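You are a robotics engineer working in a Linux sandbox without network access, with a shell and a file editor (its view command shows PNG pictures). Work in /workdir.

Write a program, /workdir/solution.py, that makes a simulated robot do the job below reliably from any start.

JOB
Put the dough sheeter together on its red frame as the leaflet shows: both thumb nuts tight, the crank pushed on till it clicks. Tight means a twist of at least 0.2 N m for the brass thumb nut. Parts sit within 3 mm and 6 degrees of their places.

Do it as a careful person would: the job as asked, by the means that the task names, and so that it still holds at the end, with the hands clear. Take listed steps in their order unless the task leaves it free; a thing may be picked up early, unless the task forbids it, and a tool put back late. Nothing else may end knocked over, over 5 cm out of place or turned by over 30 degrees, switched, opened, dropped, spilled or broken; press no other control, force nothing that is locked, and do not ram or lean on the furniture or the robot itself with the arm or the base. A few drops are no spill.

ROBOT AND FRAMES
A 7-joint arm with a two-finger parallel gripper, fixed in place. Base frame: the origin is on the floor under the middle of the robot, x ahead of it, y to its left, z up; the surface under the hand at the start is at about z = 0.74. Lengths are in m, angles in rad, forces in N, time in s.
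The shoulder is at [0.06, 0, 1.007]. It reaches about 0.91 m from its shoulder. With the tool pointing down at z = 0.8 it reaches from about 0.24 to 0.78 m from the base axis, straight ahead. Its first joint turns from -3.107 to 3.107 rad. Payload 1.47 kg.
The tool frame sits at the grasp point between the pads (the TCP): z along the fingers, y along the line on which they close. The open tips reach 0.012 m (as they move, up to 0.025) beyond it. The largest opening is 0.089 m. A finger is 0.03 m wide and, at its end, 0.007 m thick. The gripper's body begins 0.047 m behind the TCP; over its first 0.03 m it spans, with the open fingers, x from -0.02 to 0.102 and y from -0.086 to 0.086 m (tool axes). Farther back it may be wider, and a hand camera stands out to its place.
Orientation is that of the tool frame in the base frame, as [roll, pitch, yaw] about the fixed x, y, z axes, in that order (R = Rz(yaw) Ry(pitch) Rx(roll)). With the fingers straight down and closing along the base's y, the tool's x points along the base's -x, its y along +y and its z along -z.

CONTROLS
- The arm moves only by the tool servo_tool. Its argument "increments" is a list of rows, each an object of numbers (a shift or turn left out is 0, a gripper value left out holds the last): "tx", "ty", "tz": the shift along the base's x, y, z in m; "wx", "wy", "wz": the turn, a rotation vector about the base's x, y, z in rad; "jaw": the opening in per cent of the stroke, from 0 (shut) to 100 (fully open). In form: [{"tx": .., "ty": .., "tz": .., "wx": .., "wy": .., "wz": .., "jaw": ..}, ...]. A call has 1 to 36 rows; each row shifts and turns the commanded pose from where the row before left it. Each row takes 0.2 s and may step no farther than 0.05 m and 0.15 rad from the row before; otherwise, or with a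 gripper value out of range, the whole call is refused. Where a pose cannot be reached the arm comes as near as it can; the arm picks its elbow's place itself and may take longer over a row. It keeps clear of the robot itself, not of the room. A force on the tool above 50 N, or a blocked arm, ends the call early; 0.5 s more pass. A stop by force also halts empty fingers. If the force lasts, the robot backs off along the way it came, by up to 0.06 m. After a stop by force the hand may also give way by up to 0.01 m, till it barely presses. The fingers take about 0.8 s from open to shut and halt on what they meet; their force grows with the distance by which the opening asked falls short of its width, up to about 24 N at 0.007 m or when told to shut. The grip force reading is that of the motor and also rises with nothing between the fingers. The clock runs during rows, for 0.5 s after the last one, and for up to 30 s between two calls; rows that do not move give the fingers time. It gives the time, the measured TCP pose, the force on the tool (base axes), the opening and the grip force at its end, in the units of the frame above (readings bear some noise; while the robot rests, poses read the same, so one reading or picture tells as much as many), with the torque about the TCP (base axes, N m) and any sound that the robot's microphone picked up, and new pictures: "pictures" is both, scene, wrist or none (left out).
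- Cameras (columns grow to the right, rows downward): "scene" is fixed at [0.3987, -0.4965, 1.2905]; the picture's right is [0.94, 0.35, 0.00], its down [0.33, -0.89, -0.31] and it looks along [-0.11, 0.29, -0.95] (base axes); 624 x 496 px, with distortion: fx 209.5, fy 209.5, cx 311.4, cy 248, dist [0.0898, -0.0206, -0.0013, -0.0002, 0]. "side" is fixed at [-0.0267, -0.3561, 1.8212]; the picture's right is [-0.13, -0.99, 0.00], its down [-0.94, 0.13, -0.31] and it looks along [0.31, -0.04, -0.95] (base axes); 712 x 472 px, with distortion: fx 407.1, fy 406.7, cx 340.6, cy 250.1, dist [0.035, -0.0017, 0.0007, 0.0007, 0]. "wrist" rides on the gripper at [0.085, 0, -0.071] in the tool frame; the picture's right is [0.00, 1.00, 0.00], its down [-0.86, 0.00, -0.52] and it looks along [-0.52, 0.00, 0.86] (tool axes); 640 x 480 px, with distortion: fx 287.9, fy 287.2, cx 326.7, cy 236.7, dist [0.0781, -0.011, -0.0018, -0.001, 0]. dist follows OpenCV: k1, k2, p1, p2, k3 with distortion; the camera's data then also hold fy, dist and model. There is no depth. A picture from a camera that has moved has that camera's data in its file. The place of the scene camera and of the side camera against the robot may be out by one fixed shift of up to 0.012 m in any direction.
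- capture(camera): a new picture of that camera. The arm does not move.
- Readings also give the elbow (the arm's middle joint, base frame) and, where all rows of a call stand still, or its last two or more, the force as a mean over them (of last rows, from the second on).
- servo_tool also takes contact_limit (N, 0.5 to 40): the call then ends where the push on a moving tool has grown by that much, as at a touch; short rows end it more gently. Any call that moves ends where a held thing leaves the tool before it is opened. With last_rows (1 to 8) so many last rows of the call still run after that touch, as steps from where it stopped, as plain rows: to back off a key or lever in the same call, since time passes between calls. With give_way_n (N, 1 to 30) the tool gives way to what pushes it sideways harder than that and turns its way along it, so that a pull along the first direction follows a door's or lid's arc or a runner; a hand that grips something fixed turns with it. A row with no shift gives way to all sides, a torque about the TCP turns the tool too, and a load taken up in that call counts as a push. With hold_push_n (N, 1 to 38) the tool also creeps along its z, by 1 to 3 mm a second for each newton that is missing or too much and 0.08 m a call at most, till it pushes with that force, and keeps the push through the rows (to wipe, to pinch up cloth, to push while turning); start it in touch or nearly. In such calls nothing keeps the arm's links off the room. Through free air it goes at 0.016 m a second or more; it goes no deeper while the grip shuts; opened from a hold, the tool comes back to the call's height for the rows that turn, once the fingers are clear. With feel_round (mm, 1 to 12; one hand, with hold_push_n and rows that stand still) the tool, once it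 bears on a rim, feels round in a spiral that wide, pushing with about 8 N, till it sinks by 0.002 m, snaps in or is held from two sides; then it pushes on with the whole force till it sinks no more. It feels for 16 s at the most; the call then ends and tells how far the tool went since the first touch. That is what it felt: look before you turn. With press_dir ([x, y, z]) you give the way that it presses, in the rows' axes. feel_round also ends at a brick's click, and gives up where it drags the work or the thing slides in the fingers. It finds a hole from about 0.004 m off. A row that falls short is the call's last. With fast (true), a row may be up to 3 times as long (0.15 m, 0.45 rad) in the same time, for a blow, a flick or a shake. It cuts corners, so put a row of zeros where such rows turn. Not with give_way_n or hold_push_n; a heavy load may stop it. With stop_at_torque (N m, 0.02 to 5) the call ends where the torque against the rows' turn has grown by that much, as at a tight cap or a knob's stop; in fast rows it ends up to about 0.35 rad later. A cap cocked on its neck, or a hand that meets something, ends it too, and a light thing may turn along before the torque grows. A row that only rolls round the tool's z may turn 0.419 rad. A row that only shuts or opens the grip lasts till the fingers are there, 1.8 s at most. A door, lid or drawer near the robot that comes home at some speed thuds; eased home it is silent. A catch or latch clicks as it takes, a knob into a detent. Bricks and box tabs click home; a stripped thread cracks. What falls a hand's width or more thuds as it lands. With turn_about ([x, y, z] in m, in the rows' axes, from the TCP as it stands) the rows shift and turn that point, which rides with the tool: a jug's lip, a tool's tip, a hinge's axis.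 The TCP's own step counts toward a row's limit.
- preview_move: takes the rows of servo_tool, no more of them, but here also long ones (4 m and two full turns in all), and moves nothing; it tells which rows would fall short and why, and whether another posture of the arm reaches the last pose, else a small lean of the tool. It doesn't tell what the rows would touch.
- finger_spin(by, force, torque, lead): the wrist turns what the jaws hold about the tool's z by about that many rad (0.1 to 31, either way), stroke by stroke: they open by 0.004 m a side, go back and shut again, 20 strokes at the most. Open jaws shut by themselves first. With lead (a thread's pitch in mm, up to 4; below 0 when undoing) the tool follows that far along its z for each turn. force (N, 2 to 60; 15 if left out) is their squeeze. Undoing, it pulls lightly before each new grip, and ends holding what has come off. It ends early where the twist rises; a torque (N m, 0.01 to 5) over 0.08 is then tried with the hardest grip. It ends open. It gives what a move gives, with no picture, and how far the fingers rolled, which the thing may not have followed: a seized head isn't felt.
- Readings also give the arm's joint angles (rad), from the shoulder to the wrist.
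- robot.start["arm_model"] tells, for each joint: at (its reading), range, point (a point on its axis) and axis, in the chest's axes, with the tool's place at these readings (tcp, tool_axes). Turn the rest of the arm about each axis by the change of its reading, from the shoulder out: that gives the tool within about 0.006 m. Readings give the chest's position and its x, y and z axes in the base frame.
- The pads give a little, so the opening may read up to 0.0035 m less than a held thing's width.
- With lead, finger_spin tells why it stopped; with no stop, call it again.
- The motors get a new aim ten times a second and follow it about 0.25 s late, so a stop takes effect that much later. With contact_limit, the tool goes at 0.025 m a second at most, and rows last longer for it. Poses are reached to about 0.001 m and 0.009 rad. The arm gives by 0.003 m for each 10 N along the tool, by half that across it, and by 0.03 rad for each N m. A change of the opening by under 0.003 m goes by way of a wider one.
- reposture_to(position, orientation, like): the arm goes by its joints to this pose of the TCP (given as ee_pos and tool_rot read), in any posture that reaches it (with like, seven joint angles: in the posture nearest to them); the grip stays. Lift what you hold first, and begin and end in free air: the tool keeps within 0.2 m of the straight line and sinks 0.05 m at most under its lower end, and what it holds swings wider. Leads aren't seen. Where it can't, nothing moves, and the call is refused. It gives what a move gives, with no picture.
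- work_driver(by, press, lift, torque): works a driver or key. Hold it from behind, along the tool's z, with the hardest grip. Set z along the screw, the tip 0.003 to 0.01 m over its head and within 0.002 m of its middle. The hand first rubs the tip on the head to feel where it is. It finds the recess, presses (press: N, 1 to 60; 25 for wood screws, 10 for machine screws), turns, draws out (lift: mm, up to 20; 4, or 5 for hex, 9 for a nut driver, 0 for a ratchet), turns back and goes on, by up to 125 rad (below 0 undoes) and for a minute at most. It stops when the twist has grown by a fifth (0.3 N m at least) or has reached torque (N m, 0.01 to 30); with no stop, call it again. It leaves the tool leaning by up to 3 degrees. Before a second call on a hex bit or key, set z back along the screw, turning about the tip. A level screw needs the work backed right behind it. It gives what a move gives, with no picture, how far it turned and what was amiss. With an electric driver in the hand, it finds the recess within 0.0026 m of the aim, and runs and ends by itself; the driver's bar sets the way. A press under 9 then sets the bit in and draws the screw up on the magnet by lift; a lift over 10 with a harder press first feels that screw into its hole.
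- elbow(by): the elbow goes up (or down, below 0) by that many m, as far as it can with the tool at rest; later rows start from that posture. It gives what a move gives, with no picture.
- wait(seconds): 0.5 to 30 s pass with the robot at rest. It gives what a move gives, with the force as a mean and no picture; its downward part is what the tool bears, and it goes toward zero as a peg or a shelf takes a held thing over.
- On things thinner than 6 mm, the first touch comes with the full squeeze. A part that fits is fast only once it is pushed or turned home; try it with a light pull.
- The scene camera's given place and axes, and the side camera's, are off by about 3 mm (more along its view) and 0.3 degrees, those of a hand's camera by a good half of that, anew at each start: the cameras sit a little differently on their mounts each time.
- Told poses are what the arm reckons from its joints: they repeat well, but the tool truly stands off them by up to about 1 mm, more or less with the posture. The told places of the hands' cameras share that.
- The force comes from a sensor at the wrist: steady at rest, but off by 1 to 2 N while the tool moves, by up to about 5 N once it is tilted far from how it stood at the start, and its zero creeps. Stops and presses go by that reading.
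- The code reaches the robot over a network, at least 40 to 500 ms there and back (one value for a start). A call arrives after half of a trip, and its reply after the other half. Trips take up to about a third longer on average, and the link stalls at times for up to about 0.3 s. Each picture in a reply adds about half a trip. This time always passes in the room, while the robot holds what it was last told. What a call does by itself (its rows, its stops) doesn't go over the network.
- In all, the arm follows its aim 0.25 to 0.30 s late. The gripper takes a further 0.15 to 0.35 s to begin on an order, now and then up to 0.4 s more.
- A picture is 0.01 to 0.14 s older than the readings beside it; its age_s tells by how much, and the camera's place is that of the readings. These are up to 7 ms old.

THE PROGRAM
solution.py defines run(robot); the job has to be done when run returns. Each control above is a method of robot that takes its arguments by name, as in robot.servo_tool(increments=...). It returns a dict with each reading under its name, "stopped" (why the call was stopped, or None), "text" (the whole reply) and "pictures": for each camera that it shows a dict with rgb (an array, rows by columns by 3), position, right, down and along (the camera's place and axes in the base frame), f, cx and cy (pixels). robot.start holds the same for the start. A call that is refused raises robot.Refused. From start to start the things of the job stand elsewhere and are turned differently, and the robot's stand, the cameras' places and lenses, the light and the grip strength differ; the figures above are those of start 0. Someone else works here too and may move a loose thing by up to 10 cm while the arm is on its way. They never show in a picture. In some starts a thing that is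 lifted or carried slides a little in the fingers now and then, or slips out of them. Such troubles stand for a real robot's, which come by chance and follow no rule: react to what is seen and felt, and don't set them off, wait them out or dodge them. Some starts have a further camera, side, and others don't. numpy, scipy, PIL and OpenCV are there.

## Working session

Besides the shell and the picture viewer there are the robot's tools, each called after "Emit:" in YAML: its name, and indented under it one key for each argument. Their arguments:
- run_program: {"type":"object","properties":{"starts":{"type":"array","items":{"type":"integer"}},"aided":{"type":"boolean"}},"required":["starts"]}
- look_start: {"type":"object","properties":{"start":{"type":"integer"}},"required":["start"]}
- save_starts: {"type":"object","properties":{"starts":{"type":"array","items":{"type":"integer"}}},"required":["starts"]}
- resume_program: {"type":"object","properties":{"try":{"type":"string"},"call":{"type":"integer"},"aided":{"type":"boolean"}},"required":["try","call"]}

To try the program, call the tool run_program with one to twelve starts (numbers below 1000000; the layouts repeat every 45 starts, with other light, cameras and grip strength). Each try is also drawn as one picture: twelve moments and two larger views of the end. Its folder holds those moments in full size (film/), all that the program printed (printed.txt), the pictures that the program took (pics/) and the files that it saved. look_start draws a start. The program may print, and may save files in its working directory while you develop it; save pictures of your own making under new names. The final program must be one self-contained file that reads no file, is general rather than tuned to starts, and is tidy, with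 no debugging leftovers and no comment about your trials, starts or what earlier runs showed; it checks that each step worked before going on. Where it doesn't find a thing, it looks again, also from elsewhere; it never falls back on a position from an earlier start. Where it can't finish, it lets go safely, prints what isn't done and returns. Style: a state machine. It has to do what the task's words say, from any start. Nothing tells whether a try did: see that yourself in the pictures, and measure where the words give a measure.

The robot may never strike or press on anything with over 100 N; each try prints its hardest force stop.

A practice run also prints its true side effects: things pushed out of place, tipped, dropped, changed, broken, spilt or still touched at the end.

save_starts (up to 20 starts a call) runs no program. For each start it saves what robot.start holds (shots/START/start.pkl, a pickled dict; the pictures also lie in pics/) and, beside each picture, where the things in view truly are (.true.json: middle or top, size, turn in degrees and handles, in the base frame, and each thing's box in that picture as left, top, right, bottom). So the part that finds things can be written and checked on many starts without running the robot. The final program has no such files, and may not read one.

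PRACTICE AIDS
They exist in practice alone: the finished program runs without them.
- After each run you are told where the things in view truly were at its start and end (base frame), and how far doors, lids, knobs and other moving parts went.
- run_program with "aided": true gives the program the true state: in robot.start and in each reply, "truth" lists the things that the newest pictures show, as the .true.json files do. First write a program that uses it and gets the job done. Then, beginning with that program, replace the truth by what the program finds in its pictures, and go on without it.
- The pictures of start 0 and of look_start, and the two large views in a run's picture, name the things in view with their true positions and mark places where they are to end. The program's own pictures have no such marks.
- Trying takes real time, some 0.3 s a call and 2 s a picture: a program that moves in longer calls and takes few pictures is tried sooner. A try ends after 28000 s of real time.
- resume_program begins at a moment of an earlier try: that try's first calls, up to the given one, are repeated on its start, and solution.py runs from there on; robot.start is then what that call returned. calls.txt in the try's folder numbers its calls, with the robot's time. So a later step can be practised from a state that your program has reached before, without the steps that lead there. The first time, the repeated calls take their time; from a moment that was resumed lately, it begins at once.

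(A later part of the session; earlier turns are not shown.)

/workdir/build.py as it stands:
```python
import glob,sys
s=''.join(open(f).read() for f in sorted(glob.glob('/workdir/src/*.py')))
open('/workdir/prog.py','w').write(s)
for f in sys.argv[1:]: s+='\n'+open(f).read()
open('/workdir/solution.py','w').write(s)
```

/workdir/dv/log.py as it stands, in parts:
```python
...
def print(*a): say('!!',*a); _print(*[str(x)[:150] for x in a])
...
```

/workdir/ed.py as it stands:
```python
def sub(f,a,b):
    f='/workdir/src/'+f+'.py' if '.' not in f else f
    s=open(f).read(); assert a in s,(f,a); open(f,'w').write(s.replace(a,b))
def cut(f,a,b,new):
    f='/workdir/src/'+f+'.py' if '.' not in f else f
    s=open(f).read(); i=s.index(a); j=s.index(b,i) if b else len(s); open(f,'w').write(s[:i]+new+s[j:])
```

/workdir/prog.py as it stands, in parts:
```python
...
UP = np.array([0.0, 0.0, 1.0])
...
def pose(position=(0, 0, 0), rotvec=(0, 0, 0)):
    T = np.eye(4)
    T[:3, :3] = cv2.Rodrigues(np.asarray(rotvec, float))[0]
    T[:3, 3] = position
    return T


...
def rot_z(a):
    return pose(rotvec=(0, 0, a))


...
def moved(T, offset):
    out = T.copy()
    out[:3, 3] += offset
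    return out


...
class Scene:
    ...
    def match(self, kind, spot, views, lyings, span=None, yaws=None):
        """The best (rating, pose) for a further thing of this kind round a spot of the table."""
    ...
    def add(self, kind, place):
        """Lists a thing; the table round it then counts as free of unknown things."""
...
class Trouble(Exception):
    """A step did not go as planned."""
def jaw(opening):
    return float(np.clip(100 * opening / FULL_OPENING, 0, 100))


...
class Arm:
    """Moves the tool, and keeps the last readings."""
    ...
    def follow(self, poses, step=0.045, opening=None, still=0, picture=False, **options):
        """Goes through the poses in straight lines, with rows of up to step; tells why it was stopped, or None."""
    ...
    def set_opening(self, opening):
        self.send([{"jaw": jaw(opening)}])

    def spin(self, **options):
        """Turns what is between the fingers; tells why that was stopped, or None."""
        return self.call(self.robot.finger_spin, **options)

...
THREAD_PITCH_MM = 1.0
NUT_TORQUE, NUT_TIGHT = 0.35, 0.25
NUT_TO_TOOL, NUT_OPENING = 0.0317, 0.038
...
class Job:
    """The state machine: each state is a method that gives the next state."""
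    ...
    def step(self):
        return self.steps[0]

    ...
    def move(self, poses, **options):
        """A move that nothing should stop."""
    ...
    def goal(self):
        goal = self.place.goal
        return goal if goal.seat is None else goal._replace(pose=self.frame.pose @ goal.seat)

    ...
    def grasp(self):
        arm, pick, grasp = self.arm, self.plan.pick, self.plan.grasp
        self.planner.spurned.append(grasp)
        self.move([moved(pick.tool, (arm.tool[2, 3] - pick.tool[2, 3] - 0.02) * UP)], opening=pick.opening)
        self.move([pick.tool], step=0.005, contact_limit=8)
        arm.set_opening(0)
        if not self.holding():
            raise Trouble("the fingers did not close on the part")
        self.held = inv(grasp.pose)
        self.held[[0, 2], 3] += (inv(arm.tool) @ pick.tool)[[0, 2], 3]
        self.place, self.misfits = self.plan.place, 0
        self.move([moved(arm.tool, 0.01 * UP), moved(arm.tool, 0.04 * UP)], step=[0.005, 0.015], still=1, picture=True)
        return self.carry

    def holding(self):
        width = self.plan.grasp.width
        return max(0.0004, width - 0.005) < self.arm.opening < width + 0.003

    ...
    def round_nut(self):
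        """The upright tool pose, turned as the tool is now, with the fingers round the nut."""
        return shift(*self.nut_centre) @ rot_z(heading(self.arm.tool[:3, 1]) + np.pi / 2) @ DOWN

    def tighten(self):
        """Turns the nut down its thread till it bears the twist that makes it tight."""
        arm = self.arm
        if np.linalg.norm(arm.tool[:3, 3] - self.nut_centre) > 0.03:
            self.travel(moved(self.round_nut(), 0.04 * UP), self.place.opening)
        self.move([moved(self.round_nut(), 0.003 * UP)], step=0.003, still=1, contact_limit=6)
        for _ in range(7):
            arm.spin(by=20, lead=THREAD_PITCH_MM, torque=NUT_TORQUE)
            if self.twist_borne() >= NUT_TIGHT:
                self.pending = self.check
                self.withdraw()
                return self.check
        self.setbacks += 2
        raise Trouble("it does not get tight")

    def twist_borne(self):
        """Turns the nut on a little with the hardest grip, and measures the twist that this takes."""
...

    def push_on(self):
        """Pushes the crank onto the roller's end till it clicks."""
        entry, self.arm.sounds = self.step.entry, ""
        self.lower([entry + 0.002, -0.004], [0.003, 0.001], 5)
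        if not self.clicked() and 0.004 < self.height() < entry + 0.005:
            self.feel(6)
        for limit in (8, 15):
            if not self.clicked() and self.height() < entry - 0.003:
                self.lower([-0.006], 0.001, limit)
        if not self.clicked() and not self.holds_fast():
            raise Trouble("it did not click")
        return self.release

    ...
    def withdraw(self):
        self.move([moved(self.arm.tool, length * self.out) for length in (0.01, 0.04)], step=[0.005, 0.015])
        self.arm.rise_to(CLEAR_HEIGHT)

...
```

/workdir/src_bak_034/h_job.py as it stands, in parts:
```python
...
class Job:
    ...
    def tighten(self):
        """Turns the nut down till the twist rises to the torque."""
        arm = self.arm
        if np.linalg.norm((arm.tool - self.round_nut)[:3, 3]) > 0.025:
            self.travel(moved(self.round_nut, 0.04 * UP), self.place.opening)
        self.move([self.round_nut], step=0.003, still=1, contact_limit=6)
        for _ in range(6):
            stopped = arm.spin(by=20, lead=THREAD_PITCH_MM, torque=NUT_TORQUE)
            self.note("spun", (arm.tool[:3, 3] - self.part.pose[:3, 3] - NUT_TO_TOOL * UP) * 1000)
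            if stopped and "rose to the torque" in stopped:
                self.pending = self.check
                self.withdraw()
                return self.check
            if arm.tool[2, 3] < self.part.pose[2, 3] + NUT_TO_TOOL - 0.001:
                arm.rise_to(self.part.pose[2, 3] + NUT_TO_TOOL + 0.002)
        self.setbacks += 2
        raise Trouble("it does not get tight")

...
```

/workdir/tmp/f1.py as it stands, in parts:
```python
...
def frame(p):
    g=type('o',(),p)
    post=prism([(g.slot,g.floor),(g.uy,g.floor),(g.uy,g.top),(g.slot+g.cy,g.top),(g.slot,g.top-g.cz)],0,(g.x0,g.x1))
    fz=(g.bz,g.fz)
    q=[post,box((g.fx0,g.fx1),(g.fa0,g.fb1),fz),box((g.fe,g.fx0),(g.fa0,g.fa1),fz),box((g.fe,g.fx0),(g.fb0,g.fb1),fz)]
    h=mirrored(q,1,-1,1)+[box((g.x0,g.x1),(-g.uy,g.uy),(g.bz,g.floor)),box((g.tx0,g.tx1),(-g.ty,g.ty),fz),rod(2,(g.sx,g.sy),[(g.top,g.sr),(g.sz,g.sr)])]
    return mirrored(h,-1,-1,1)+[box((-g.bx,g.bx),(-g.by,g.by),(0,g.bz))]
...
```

```bash
cd /workdir; python3 lg.py 037_start17 291-385 x | grep -E 'finge0|servo12|!!' | sed -E 's/\{by.*\}//; s/\{stop_at_torque: 0.35\}//; s/el 1\.[0-9]+//' | cut -c1-230; ls runs/037_start17/ | head -30; ls runs/037_start17/film
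```

```text
 #291 t1183.4 finge0  [402.6 -259.6 895.3] F [-0.5 -0.2 0.5] M [0.03 -0.09 0. ] w39.2 q357 [-0.39 -0.01 -2.13]  fingers rolled: 7.453 | strokes: 8 | stopped: the twist at the wrist rose to the torque asked for
 #295 t1193.9 servo12  [402.5 -258.8 895.8] F [0.2 -0.1 0.3] M [0.01 -0.06 -0.04] w25.6 q357 [-0.32 -0.02 0.38]  stopped in row 9: the torque grew by the amount asked
 #297 t1223.7 finge0  [402.8 -259.3 895.5] F [-0.4 -0.3 0.5] M [0.05 -0.07 0. ] w38.8 q357 [-0.32 -0.02 0.37]  fingers rolled: 3.072 | strokes: 4 | stopped: the twist at the wrist rose to the torque asked for
 #301 t1231.0 servo12  [402.7 -259.1 895.5] F [0.5 -0.2 0.4] M [0.04 -0.07 0. ] w25.6 q357 [-0.32 -0.01 0.38]  stopped in row 9: the torque grew by the amount asked
 #303 t1308.4 finge0  [402.8 -259.4 895. ] F [-0.6 -0.4 0.4] M [0.06 -0.1 -0.01] w38.4 q357 [-0.33 -0.02 -0.76]  fingers rolled: 11.345 | strokes: 9 | stopped: the twist at the wrist rose to the torque asked for
 #307 t1315.7 servo12  [402.3 -258.9 895.3] F [-0.4 -0.3 0.3] M [0.05 -0.07 -0.02] w25.2 q357 [-0.31 -0.02 0.29]  stopped in row 7: the torque grew by the amount asked
 #309 t1381.0 finge0  [402.4 -259.3 894.5] F [-0.6 -0.5 0.3] M [0.07 -0.11 -0.01] w38.4 q357 [-0.33 -0.02 -0.26]  fingers rolled: 8.727 | strokes: 8 | stopped: the twist at the wrist rose to the torque asked for
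 #313 t1388.8 servo12  [402.4 -258.9 895.7] F [-0.4 -0.2 0.3] M [0.02 -0.05 0.08] w25.6 q357 [-0.31 -0.02 0.6 ]  
 #315 t1458.4 finge0  [402.4 -259.8 895.2] F [-0.8 -0.2 0.4] M [0.03 -0.14 -0.01] w39.6 q357 [-0.3 -0.02 0.86]  fingers rolled: 13.875 | strokes: 7
 #319 t1466.7 servo12  [402.2 -258.9 895.6] F [-0.3 -0.1 0.4] M [0.02 -0.05 -0.02] w25.6 q357 [-0.31 -0.02 0.37]  stopped in row 9: the torque grew by the amount asked
!! thumb nut, tighten: it does not get tight
 #325 t1539.3 finge0  [402.5 -259.4 898.9] F [-0.4 -0.2 0.1] M [0.04 -0.08 -0.01] w38.8 q357 [-0.35 -0.03 -1.68]  fingers rolled: 7.627 | strokes: 8 | stopped: the twist at the wrist rose to the torque asked for
 #329 t1549.8 servo12  [402.4 -258.7 895.7] F [-0.6 -0.5 0.2] M [0.09 -0.09 0.17] w26.0 q357 [-0.3 -0.02 0.59]  
 #331 t1612.5 finge0  [403. -259.6 895.1] F [-0.8 -0.2 0.3] M [0.03 -0.13 0. ] w39.6 q357 [-0.31 -0.03 0.43]  fingers rolled: 8.151 | strokes: 7
 #335 t1620.6 servo12  [402.4 -259.2 895.6] F [-1.2 -0.1 0.5] M [0.06 -0.12 -0.01] w25.6 q357 [-0.31 -0.02 0.46]  stopped in row 11: the torque grew by the amount asked
 #337 t1689.3 finge0  [402.6 -259.4 895.2] F [-0.4 -0.4 0. ] M [0.07 -0.08 0. ] w38.8 q357 [-0.33 -0.02 -0.44]  fingers rolled: 11.1 | strokes: 8 | stopped: the twist at the wrist rose to the torque asked for
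 #341 t1698.0 servo12  [402.4 -259.1 895.7] F [-0.5 -0.3 0.1] M [0.05 -0.07 -0.02] w25.6 q357 [-0.31 -0.02 0.48]  stopped in row 11: the torque grew by the amount asked
 #343 t1773.9 finge0  [402.4 -259.3 895.4] F [-0.6 -0.2 0. ] M [0.04 -0.09 -0.01] w38.4 q357 [-0.31 -0.02 0.45]  fingers rolled: 9.407 | strokes: 10
 #347 t1782.4 servo12  [402.1 -258.8 895.3] F [-0.7 -0.2 0. ] M [0.05 -0.17 -0.01] w25.6 q357 [-0.31 -0.02 0.52]  stopped in row 12: the torque grew by the amount asked
 #349 t1843.8 finge0  [402.3 -259.2 894.9] F [-0.7 -0.3 0. ] M [0.05 -0.12 -0.01] w38.8 q357 [-0.33 -0.02 -0.49]  fingers rolled: 8.43 | strokes: 8 | stopped: the twist at the wrist rose to the torque asked for
 #353 t1852.3 servo12  [402.3 -258.3 896.4] F [-1.7 1.5 0.3] M [0.13 -0.09 0.27] w25.6 q357 [-0.3 -0.02 0.58]  
 #355 t1926.9 finge0  [402.9 -258.9 895. ] F [-0.7 -0.2 0.2] M [0.05 -0.12 -0.01] w38.4 q357 [-0.28 -0.02 1.6 ]  fingers rolled: 13.631 | strokes: 9
 #359 t1936.6 servo12  [402.5 -258.8 895.5] F [-0.9 -0.3 0. ] M [0.05 -0.2 0.28] w25.6 q357 [-0.3 -0.02 0.59]  
 #361 t1969.1 finge0  [402.6 -259.3 895.3] F [-0.9 -0.4 0.2] M [0.07 -0.15 0. ] w38.8 q357 [-0.29 -0.01 1.22]  fingers rolled: 3.211 | strokes: 4 | stopped: it turns too hard, or the strokes slip, at about 0.34 N m
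 #365 t1976.5 servo12  [402.2 -258.9 895.7] F [-1. -0.4 0.2] M [0.05 -0.15 0.02] w25.6 q357 [-0.32 -0.02 0.06]  stopped in row 3: the torque grew by the amount asked
!! thumb nut, tighten: it does not get tight
 #371 t2002.8 finge0  [402.2 -258.9 898.4] F [-0.7 -0.2 0.3] M [0.04 -0.11 0. ] w38.8 q357 [-0.32 -0.01 0.06]  fingers rolled: 1.012 | strokes: 2 | stopped: the twist at the wrist rose to the torque asked for
 #375 t2010.5 servo12  [402.3 -258.8 896.1] F [-1.3 -0.2 0.6] M [0.01 -0.1 0.3 ] w25.6 q357 [-0.31 -0.02 0.59]  
calls.txt
dump.pkl
film
film.png
log.txt
pics
printed.txt
solution.py
st_266.pkl
st_275.pkl
st_382.pkl
st_393.pkl
st_398.pkl
v_266_check.jpg
v_268_approach.jpg
v_272_carry.jpg
v_274_align.jpg
v_382_check.jpg
v_384_approach.jpg
v_388_carry.jpg
v_392_align.jpg
00_0s.png
01_37s.png
02_119s.png
03_175s.png
04_258s.png
05_357s.png
06_498s.png
07_684s.png
08_1183s.png
09_1458s.png
10_1774s.png
11_2084s.png
```

```bash
cd /workdir; python3 - <<'E'
from ed import *
sub('h_job','''            arm.spin(by=20, lead=THREAD_PITCH_MM, torque=NUT_TORQUE)
            if self.twist_borne() >= NUT_TIGHT:
''','''            stopped = arm.spin(by=20, lead=THREAD_PITCH_MM, torque=NUT_TORQUE)
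            if "rose to the torque" in (stopped or "") or self.twist_borne() >= NUT_TIGHT:
''')
cut('h_job','''        arm.set_opening(0)
        if not self.holding():
            raise Trouble("the fingers did not close on the nut")''','    def push_on','''        unloaded = arm.twist
        arm.set_opening(0)
        if not self.holding():
            raise Trouble("the fingers did not close on the nut")
        stopped = arm.follow([arm.tool @ rot_z(angle) for angle in np.arange(1, 17) * 0.05],
                             stop_at_torque=max(0.1, NUT_TORQUE + unloaded - arm.twist))
        twist = NUT_TORQUE if "torque grew" in (stopped or "") else arm.twist - unloaded
        self.note("spun", np.array([twist, 0, 0]) * 100)
        arm.set_opening(NUT_OPENING)
        return twist

''')
E
python3 build.py dv/log.py; grep -n "heard\|Thud\|thud" runs/03[56]*/log.txt | sed -E 's/F \[.*q357//' | cut -c1-220 | grep -v snap | head -20
```

```text
(no output)
```

```bash
cd /workdir; python3 - <<'E'
import glob,re
for f in sorted(glob.glob('runs/0[23]*/log.txt')):
    L=open(f).read().split('\n'); tg=None; last=None
    for i,l in enumerate(L):
        m=re.match(r'\s+#(\d+) t([\d.]+) (\w+?)(\d+) .*?\[ *([-\d.]+) +([-\d.]+) +([-\d.]+) *\] F',l)
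        if m:
            last=m
            if 'contact_limit\': 8' in l and '== grasp' in L[i-2]: tg=float(L[i+1].split()[1][1:]) if L[i+1].strip().startswith('#') else None; p0=[float(m.group(k)) for k in(5,6)]
        if l.startswith('!!') and ('left the' in l):
            p=[float(last.group(k)) for k in(5,6,7)]
            print(f.split('/')[1],l[3:70].split(';')[0],f'dt{float(last.group(2))-tg:.1f} rows{last.group(4)} z{p[2]:.0f} dist{((p[0]-p0[0])**2+(p[1]-p0[1])**2)**.5:.0f}' if tg else '')
E
```

```text
020_start0 white block, carry: stopped in row 22: the held thing left the tool dt7.5 rows23 z954 dist556
020_start0 blue block, carry: stopped in row 7: the held thing left the tool dt4.3 rows17 z962 dist47
020_start0 feed table, carry: stopped in row 12: the held thing left the tool dt5.3 rows21 z1003 dist132
020_start4 crumb tray, carry: stopped in row 10: the held thing left the tool dt5.8 rows10 z937 dist217
023_start10 white block, carry: stopped in row 16: the held thing left the tool dt6.5 rows16 z953 dist377
023_start4 white block, carry: stopped in row 17: the held thing left the tool dt6.4 rows17 z955 dist250
023_start4 white block, carry: stopped in row 20: the held thing left the tool dt7.2 rows20 z954 dist264
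023_start7 thumb nut, carry: stopped in row 14: the held thing left the tool dt5.8 rows18 z952 dist267
033_start7 feed table, carry: stopped in row 8: the held thing left the tool dt4.6 rows12 z1023 dist88
033_start7 thumb nut, carry: stopped in row 17: the held thing left the tool dt6.6 rows20 z971 dist466
034_start10 thumb nut, carry: it left the fingers dt2.0 rows7 z810 dist1
034_start11 white block, carry: stopped in row 9: the held thing left the tool dt4.7 rows16 z856 dist138
034_start11 thumb nut, carry: stopped in row 12: the held thing left the tool dt5.4 rows13 z933 dist171
034_start11 thumb nut, grasp: stopped in row 7: the held thing left the tool dt2.3 rows7 z809 dist0
034_start4 long drive roller, carry: stopped in row 9: the held thing left the dt4.9 rows17 z829 dist163
036_start15 long drive roller, carry: it left the fingers dt2.2 rows7 z818 dist0
036_start15 thumb nut, carry: stopped in row 12: the held thing left the tool dt5.7 rows20 z868 dist275
036_start15 thumb nut, carry: stopped in row 9: the held thing left the tool dt4.9 rows19 z806 dist46
036_start18 long drive roller, carry: it left the fingers dt1.9 rows7 z818 dist0
```

```bash
cd /workdir; cat > dv/stress.py <<'E'
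# development only: lets parts go in mid-carry, and skips the spinning
SB=9
RNG=[None]; DROPPED=set(); ARMED=[False]
PDROP=globals().get('PDROP',{})
_travel=Job.travel
def travel(self,target,opening=None,picture=False):
    if RNG[0] is None: RNG[0]=np.random.default_rng(int(abs(self.frame.pose[0,3])*1e6)) if self.frame else None
    key=(len(self.steps),len(self.step.seats))
    if self.held is not None and self.place.goal.seat is not None and key not in DROPPED:
        DROPPED.add(key); ARMED[0]=RNG[0].random()<PDROP.get(self.part.kind.name,0.4)
    try: _travel(self,target,opening,picture)
    finally: ARMED[0]=False
Job.travel=travel
_send=Arm.send
def send(self,rows,**options):
    if ARMED[0] and len(rows)>=6:
        ARMED[0]=False; i=int(RNG[0].integers(0,len(rows)-4)); n=len(rows)
        rows=[dict(r) for r in rows[:i+5]]; rows[i]['jaw']=jaw(self.opening+0.012); options['pictures']='none'
        _send(self,rows,**options); return f'TEST DROP {i}/{n}'
    return _send(self,rows,**options)
Arm.send=send
def tighten(self):
    self.move([moved(self.round_nut(), 0.003 * UP)], step=0.003, still=1, contact_limit=6)
    self.withdraw(); return self.tick_off
Job.tighten=tighten
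E
python3 build.py dv/stress.py dv/log.py; python3 -c "import solution"
```

```text
(no output)
```

Emit:
run_program:
  starts: [45,46,48,51,53,62]

```text
start 45: the program ran to its end; ended at 1506 s after 448 calls; force stops 0; side effects: none; picture: runs/038_start45/film.png
truly, at the start (base frame, m): sheeter frame middle [0.467, -0.375, 0.81], turned -147.0 degrees; crumb tray middle [0.275, -0.341, 0.749], turned 60.0 degrees; long drive roller middle [0.671, -0.132, 0.763], turned -59.0 degrees; short roller middle [0.718, -0.188, 0.763], turned -59.0 degrees; white bearing block middle [0.388, -0.583, 0.75], turned 32.0 degrees; white bearing block middle [0.279, -0.518, 0.75], turned -100.0 degrees; blue gap block middle [0.247, -0.202, 0.756], turned 46.0 degrees; feed table middle [0.374, -0.157, 0.781], turned 170.0 degrees; white bearing block middle [0.026, -0.66, 0.75], turned 41.0 degrees; white bearing block middle [0.048, -0.552, 0.75], turned -166.0 degrees; blue gap block middle [-0.017, -0.471, 0.756], turned 35.0 degrees; feed table middle [0.572, 0.006, 0.781], turned -25.0 degrees; top bridge middle [0.242, -0.724, 0.755], turned -122.0 degrees; brass thumb nut middle [0.23, -0.469, 0.748], turned -41.0 degrees; brass thumb nut middle [0.2, -0.398, 0.748], turned -47.0 degrees; crank middle [0.128, -0.631, 0.771], turned -21.0 degrees
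truly, at the end (base frame, m): sheeter frame middle [0.467, -0.375, 0.81], turned -147.0 degrees; crumb tray middle [0.468, -0.375, 0.761], turned -146.0 degrees; long drive roller middle [0.459, -0.38, 0.804], turned -56.0 degrees; short roller middle [0.466, -0.376, 0.835], turned -56.0 degrees; white bearing block middle [0.401, -0.419, 0.794], turned 34.0 degrees; white bearing block middle [0.535, -0.331, 0.845], turned -147.0 degrees; feed table middle [0.44, -0.333, 0.793], turned -147.0 degrees; white bearing block middle [0.535, -0.33, 0.794], turned 34.0 degrees; white bearing block middle [0.4, -0.419, 0.845], turned -146.0 degrees; blue gap block middle [0.4, -0.419, 0.82], turned 33.0 degrees; feed table middle [0.495, -0.417, 0.793], turned -146.0 degrees; top bridge middle [0.467, -0.375, 0.871], turned 34.0 degrees; brass thumb nut middle [0.547, -0.35, 0.872], turned -140.0 degrees; brass thumb nut middle [0.388, -0.4, 0.878], turned -42.0 degrees; crank middle [0.36, -0.447, 0.783], turned 15.0 degrees; leaflet middle [0.639, -0.568, 0.873], turned -133.0 degrees
long drive roller, carry: TEST DROP 0/12
blue block, carry: TEST DROP 5/14
short roller, carry: TEST DROP 8/13
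feed table, carry: TEST DROP 11/20
feed table, carry: TEST DROP 3/10
top bridge, carry: TEST DROP 3/25
thumb nut, carry: TEST DROP 1/15
thumb nut, approach: it lies otherwise than it seemed
thumb nut, carry: TEST DROP 0/10
crank, carry: TEST DROP 14/23
the sheeter is put together
left: [('crank', 0)]

start 46: the program ran to its end; ended at 1135 s after 341 calls; force stops 0; side effects: none; picture: runs/038_start46/film.png
truly, at the start (base frame, m): sheeter frame middle [0.558, -0.05, 0.81], turned -90.0 degrees; crumb tray middle [0.399, -0.214, 0.749], turned 97.0 degrees; long drive roller middle [0.615, 0.248, 0.763], turned 13.0 degrees; short roller middle [0.682, 0.275, 0.763], turned 13.0 degrees; white bearing block middle [0.569, -0.245, 0.75], turned 117.0 degrees; white bearing block middle [0.489, -0.366, 0.75], turned -110.0 degrees; blue gap block middle [0.341, -0.098, 0.756], turned 105.0 degrees; feed table middle [0.382, 0.061, 0.781], turned 115.0 degrees; white bearing block middle [0.318, -0.202, 0.75], turned 36.0 degrees; white bearing block middle [0.337, -0.392, 0.75], turned -60.0 degrees; blue gap block middle [0.628, -0.48, 0.756], turned -101.0 degrees; feed table middle [0.441, 0.341, 0.781], turned 177.0 degrees; top bridge middle [0.666, -0.376, 0.755], turned 11.0 degrees; brass thumb nut middle [0.378, -0.517, 0.748], turned 165.0 degrees; brass thumb nut middle [0.418, -0.045, 0.748], turned -50.0 degrees; crank middle [0.482, -0.235, 0.771], turned 170.0 degrees
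truly, at the end (base frame, m): sheeter frame middle [0.558, -0.05, 0.81], turned -90.0 degrees; crumb tray middle [0.559, -0.05, 0.761], turned -90.0 degrees; long drive roller middle [0.558, -0.061, 0.804], turned 180.0 degrees; short roller middle [0.559, -0.051, 0.835], turned 180.0 degrees; white bearing block middle [0.558, -0.13, 0.794], turned 90.0 degrees; white bearing block middle [0.558, 0.03, 0.845], turned -90.0 degrees; blue gap block middle [0.558, -0.13, 0.82], turned 90.0 degrees; feed table middle [0.608, -0.049, 0.793], turned 90.0 degrees; white bearing block middle [0.558, 0.031, 0.794], turned 90.0 degrees; white bearing block middle [0.558, -0.13, 0.845], turned -90.0 degrees; blue gap block middle [0.558, 0.03, 0.82], turned -90.0 degrees; feed table middle [0.509, -0.05, 0.793], turned 90.0 degrees; top bridge middle [0.623, -0.186, 0.804], turned -91.0 degrees; brass thumb nut middle [0.378, -0.517, 0.748], turned 165.0 degrees; brass thumb nut middle [0.418, -0.045, 0.748], turned -50.0 degrees; crank middle [0.482, -0.235, 0.771], turned 170.0 degrees
blue block, carry: TEST DROP 6/11
blue block, carry: TEST DROP 3/19
white block, carry: TEST DROP 6/16
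top bridge, carry: TEST DROP 11/18
top bridge, choose: the hand finds no way to take it
the top bridge is nowhere to be seen
not done: 1 x top bridge, 2 x thumb nut, 1 x crank
left: [('top bridge', 1), ('thumb nut', 2)]

start 48: the program ran to its end; ended at 895 s after 268 calls; force stops 0; side effects: none; picture: runs/038_start48/film.png
truly, at the start (base frame, m): sheeter frame middle [0.586, 0.013, 0.81], turned 21.0 degrees; crumb tray middle [0.462, -0.215, 0.749], turned -13.0 degrees; long drive roller middle [0.564, 0.307, 0.763], turned 8.0 degrees; short roller middle [0.633, 0.328, 0.763], turned 8.0 degrees; white bearing block middle [0.607, -0.458, 0.75], turned 5.0 degrees; white bearing block middle [0.57, -0.316, 0.75], turned -86.0 degrees; blue gap block middle [0.565, -0.161, 0.756], turned -136.0 degrees; feed table middle [0.393, 0.282, 0.781], turned -7.0 degrees; white bearing block middle [0.773, -0.294, 0.75], turned -108.0 degrees; white bearing block middle [0.48, -0.398, 0.75], turned -94.0 degrees; blue gap block middle [0.369, -0.032, 0.756], turned 55.0 degrees; feed table middle [0.383, 0.437, 0.781], turned -154.0 degrees; top bridge middle [0.65, -0.267, 0.755], turned -93.0 degrees; brass thumb nut middle [0.49, -0.442, 0.748], turned -87.0 degrees; brass thumb nut middle [0.381, -0.305, 0.748], turned 108.0 degrees; crank middle [0.365, -0.098, 0.771], turned -167.0 degrees
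truly, at the end (base frame, m): sheeter frame middle [0.586, 0.013, 0.81], turned 21.0 degrees; crumb tray middle [0.587, 0.012, 0.761], turned 21.0 degrees; long drive roller middle [0.576, 0.009, 0.804], turned 111.0 degrees; short roller middle [0.642, 0.272, 0.763], turned -169.0 degrees; white bearing block middle [0.661, 0.042, 0.794], turned 21.0 degrees; white bearing block middle [0.57, -0.316, 0.75], turned -86.0 degrees; blue gap block middle [0.512, -0.015, 0.82], turned -159.0 degrees; feed table middle [0.393, 0.282, 0.781], turned -7.0 degrees; white bearing block middle [0.511, -0.015, 0.794], turned 21.0 degrees; white bearing block middle [0.48, -0.398, 0.75], turned -94.0 degrees; blue gap block middle [0.661, 0.041, 0.82], turned 21.0 degrees; feed table middle [0.383, 0.437, 0.781], turned -154.0 degrees; top bridge middle [0.65, -0.267, 0.755], turned -93.0 degrees; brass thumb nut middle [0.49, -0.442, 0.748], turned -87.0 degrees; brass thumb nut middle [0.381, -0.305, 0.748], turned 108.0 degrees; crank middle [0.365, -0.098, 0.771], turned -167.0 degrees
white block, grasp: the fingers did not close on the part
white block, approach: it is not where it was
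white block, grasp: stopped in row 5: the force on the tool changed by as much as was asked; the commanded pose now lies on the row's line, as far alo
long drive roller, carry: TEST DROP 9/14
blue block, carry: TEST DROP 1/12
short roller, carry: TEST DROP 1/14
short roller, choose: the hand finds no way to take it
short roller, choose: the hand finds no way to take it
short roller, choose: the hand finds no way to take it
short roller, choose: the hand finds no way to take it
short roller, choose: the hand finds no way to take it
short roller, choose: the hand finds no way to take it
short roller, choose: the hand finds no way to take it
short roller, choose: the hand finds no way to take it
short roller, choose: the hand finds no way to take it
left: [('short roller', 1), ('white block', 2)]

start 51: the program ran to its end; ended at 838 s after 257 calls; force stops 0; side effects: none; picture: runs/038_start51/film.png
truly, at the start (base frame, m): sheeter frame middle [0.575, 0.045, 0.81], turned -180.0 degrees; crumb tray middle [0.487, -0.131, 0.749], turned 174.0 degrees; long drive roller middle [0.559, 0.371, 0.763], turned 1.0 degrees; short roller middle [0.631, 0.383, 0.763], turned 1.0 degrees; white bearing block middle [0.505, -0.272, 0.75], turned 89.0 degrees; white bearing block middle [0.443, -0.2, 0.75], turned -91.0 degrees; blue gap block middle [0.448, -0.376, 0.756], turned 25.0 degrees; feed table middle [0.409, 0.231, 0.781], turned -82.0 degrees; white bearing block middle [0.346, 0.029, 0.75], turned 168.0 degrees; white bearing block middle [0.395, -0.32, 0.75], turned -80.0 degrees; blue gap block middle [0.452, -0.449, 0.756], turned -99.0 degrees; feed table middle [0.43, 0.434, 0.781], turned 142.0 degrees; top bridge middle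 [0.636, -0.353, 0.755], turned -1.0 degrees; brass thumb nut middle [0.584, -0.262, 0.748], turned -68.0 degrees; brass thumb nut middle [0.832, -0.221, 0.748], turned 134.0 degrees; crank middle [0.344, -0.227, 0.771], turned 83.0 degrees
truly, at the end (base frame, m): sheeter frame middle [0.575, 0.045, 0.81], turned -180.0 degrees; crumb tray middle [0.576, 0.044, 0.761], turned -180.0 degrees; long drive roller middle [0.564, 0.045, 0.804], turned 90.0 degrees; short roller middle [0.67, 0.349, 0.755], turned -175.0 degrees; white bearing block middle [0.655, 0.045, 0.794], turned -180.0 degrees; white bearing block middle [0.443, -0.2, 0.75], turned -91.0 degrees; blue gap block middle [0.655, 0.045, 0.82], turned -180.0 degrees; feed table middle [0.39, 0.227, 0.767], turned -74.0 degrees; white bearing block middle [0.495, 0.045, 0.794], turned -180.0 degrees; white bearing block middle [0.395, -0.32, 0.75], turned -80.0 degrees; blue gap block middle [0.495, 0.045, 0.82], turned -179.0 degrees; feed table middle [0.43, 0.434, 0.781], turned 142.0 degrees; top bridge middle [0.636, -0.353, 0.755], turned -1.0 degrees; brass thumb nut middle [0.584, -0.262, 0.748], turned -68.0 degrees; brass thumb nut middle [0.832, -0.221, 0.748], turned 134.0 degrees; crank middle [0.344, -0.227, 0.771], turned 83.0 degrees
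crumb tray, align: stopped in row 1: the held thing left the tool; the commanded pose is now the measured one
white block, carry: TEST DROP 2/26
long drive roller, carry: TEST DROP 10/16
blue block, carry: TEST DROP 11/18
short roller, carry: TEST DROP 2/16
short roller, grasp: the fingers did not close on the part
short roller, approach: it is not where it was
short roller, grasp: the fingers did not close on the part
short roller, approach: it is not where it was
short roller, choose: the hand finds no way to take it
short roller, choose: the hand finds no way to take it
short roller, choose: the hand finds no way to take it
short roller, choose: the hand finds no way to take it
short roller, choose: the hand finds no way to take it
left: [('short roller', 1), ('white block', 2)]

start 53: the program ran to its end; ended at 831 s after 292 calls; force stops 0; side effects: none; picture: runs/038_start53/film.png
truly, at the start (base frame, m): sheeter frame middle [0.597, 0.16, 0.81], turned 90.0 degrees; crumb tray middle [0.401, 0.038, 0.749], turned 54.0 degrees; long drive roller middle [0.461, 0.445, 0.763], turned -7.0 degrees; short roller middle [0.534, 0.447, 0.763], turned -7.0 degrees; white bearing block middle [0.427, 0.265, 0.75], turned 163.0 degrees; white bearing block middle [0.498, -0.146, 0.75], turned -127.0 degrees; blue gap block middle [0.715, 0.008, 0.756], turned -24.0 degrees; feed table middle [0.336, 0.391, 0.781], turned -99.0 degrees; white bearing block middle [0.367, -0.128, 0.75], turned -24.0 degrees; white bearing block middle [0.344, -0.179, 0.75], turned -96.0 degrees; blue gap block middle [0.439, -0.263, 0.756], turned -135.0 degrees; feed table middle [0.552, 0.631, 0.781], turned 19.0 degrees; top bridge middle [0.711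, -0.21, 0.755], turned 16.0 degrees; brass thumb nut middle [0.544, -0.013, 0.748], turned 79.0 degrees; brass thumb nut middle [0.536, -0.217, 0.748], turned -158.0 degrees; crank middle [0.817, -0.028, 0.771], turned -159.0 degrees
truly, at the end (base frame, m): sheeter frame middle [0.597, 0.16, 0.81], turned 90.0 degrees; crumb tray middle [0.598, 0.16, 0.761], turned 90.0 degrees; long drive roller middle [0.598, 0.149, 0.804], turned 0.0 degrees; short roller middle [0.597, 0.236, 0.859], turned 162.0 degrees; white bearing block middle [0.598, 0.079, 0.794], turned 90.0 degrees; white bearing block middle [0.498, -0.146, 0.75], turned -127.0 degrees; blue gap block middle [0.597, 0.239, 0.82], turned -90.0 degrees; feed table middle [0.336, 0.391, 0.781], turned -99.0 degrees; white bearing block middle [0.597, 0.24, 0.794], turned 90.0 degrees; white bearing block middle [0.344, -0.179, 0.75], turned -96.0 degrees; blue gap block middle [0.597, 0.08, 0.82], turned -90.0 degrees; feed table middle [0.552, 0.631, 0.781], turned 19.0 degrees; top bridge middle [0.711, -0.21, 0.755], turned 16.0 degrees; brass thumb nut middle [0.544, -0.013, 0.748], turned 79.0 degrees; brass thumb nut middle [0.536, -0.217, 0.748], turned -158.0 degrees; crank middle [0.817, -0.028, 0.771], turned -159.0 degrees
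white block, grasp: the fingers did not close on the part
white block, approach: it is not where it was
short roller, carry: TEST DROP 7/12
short roller, choose: the hand finds no way to take it
short roller, approach: it is not where it was
short roller, approach: it is not where it was
the short roller is nowhere to be seen
not done: 1 x short roller, 2 x white block, 2 x feed table, 1 x top bridge, 2 x thumb nut, 1 x crank
left: [('short roller', 1), ('white block', 2)]

start 62: the program ran to its end; ended at 1239 s after 403 calls; force stops 0; side effects: none; picture: runs/038_start62/film.png
truly, at the start (base frame, m): sheeter frame middle [0.431, -0.338, 0.81], turned -54.0 degrees; crumb tray middle [-0.019, -0.518, 0.749], turned -8.0 degrees; long drive roller middle [0.681, -0.081, 0.763], turned -64.0 degrees; short roller middle [0.723, -0.141, 0.763], turned -64.0 degrees; white bearing block middle [0.397, -0.513, 0.75], turned 38.0 degrees; white bearing block middle [0.132, -0.354, 0.75], turned -139.0 degrees; blue gap block middle [0.26, -0.294, 0.756], turned 130.0 degrees; feed table middle [0.499, 0.011, 0.781], turned 83.0 degrees; white bearing block middle [0.078, -0.568, 0.75], turned -57.0 degrees; white bearing block middle [0.098, -0.415, 0.75], turned -147.0 degrees; blue gap block middle [0.15, -0.273, 0.756], turned -29.0 degrees; feed table middle [0.663, 0.133, 0.781], turned 177.0 degrees; top bridge middle [0.216, -0.493, 0.755], turned -113.0 degrees; brass thumb nut middle [0.303, -0.554, 0.748], turned 29.0 degrees; brass thumb nut middle [0.183, -0.311, 0.748], turned -107.0 degrees; crank middle [0.361, -0.182, 0.771], turned -112.0 degrees
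truly, at the end (base frame, m): sheeter frame middle [0.431, -0.337, 0.81], turned -54.0 degrees; crumb tray middle [0.432, -0.338, 0.761], turned 126.0 degrees; long drive roller middle [0.425, -0.33, 0.804], turned -144.0 degrees; short roller middle [0.432, -0.338, 0.835], turned -144.0 degrees; white bearing block middle [0.384, -0.273, 0.794], turned -54.0 degrees; white bearing block middle [0.478, -0.403, 0.845], turned 126.0 degrees; blue gap block middle [0.384, -0.273, 0.82], turned 126.0 degrees; feed table middle [0.472, -0.308, 0.793], turned 126.0 degrees; white bearing block middle [0.478, -0.403, 0.794], turned -54.0 degrees; white bearing block middle [0.384, -0.272, 0.845], turned -54.0 degrees; blue gap block middle [0.478, -0.403, 0.82], turned 126.0 degrees; feed table middle [0.39, -0.366, 0.793], turned 126.0 degrees; top bridge middle [0.431, -0.338, 0.871], turned -54.0 degrees; brass thumb nut middle [0.459, -0.416, 0.878], turned 33.0 degrees; brass thumb nut middle [0.403, -0.259, 0.878], turned -68.0 degrees; crank middle [0.355, -0.233, 0.783], turned -117.0 degrees
white block, carry: TEST DROP 8/29
blue block, approach: it is not where it was
white block, carry: TEST DROP 8/16
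white block, carry: TEST DROP 8/16
feed table, carry: TEST DROP 7/19
top bridge, carry: TEST DROP 0/11
crank, carry: TEST DROP 14/27
the sheeter is put together
left: [('crank', 0)]
```

```bash
cd /workdir; ls; wc -l src/*.py; ls tries 2>/dev/null | tail -20
```

```text
__pycache__
build.py
dev.py
dv
ed.py
geo.py
lg.py
log.txt
m.py
pics
prog.py
res.py
runs
shots
solution.py
src
src_bak_024
src_bak_033
src_bak_034
start0
tmp
    91 src/a_head.py
   113 src/b_shape.py
    95 src/c_models.py
   311 src/d_vision.py
   302 src/e_scene.py
   191 src/f_arm.py
   265 src/g_plan.py
   691 src/h_job.py
  2059 total
```

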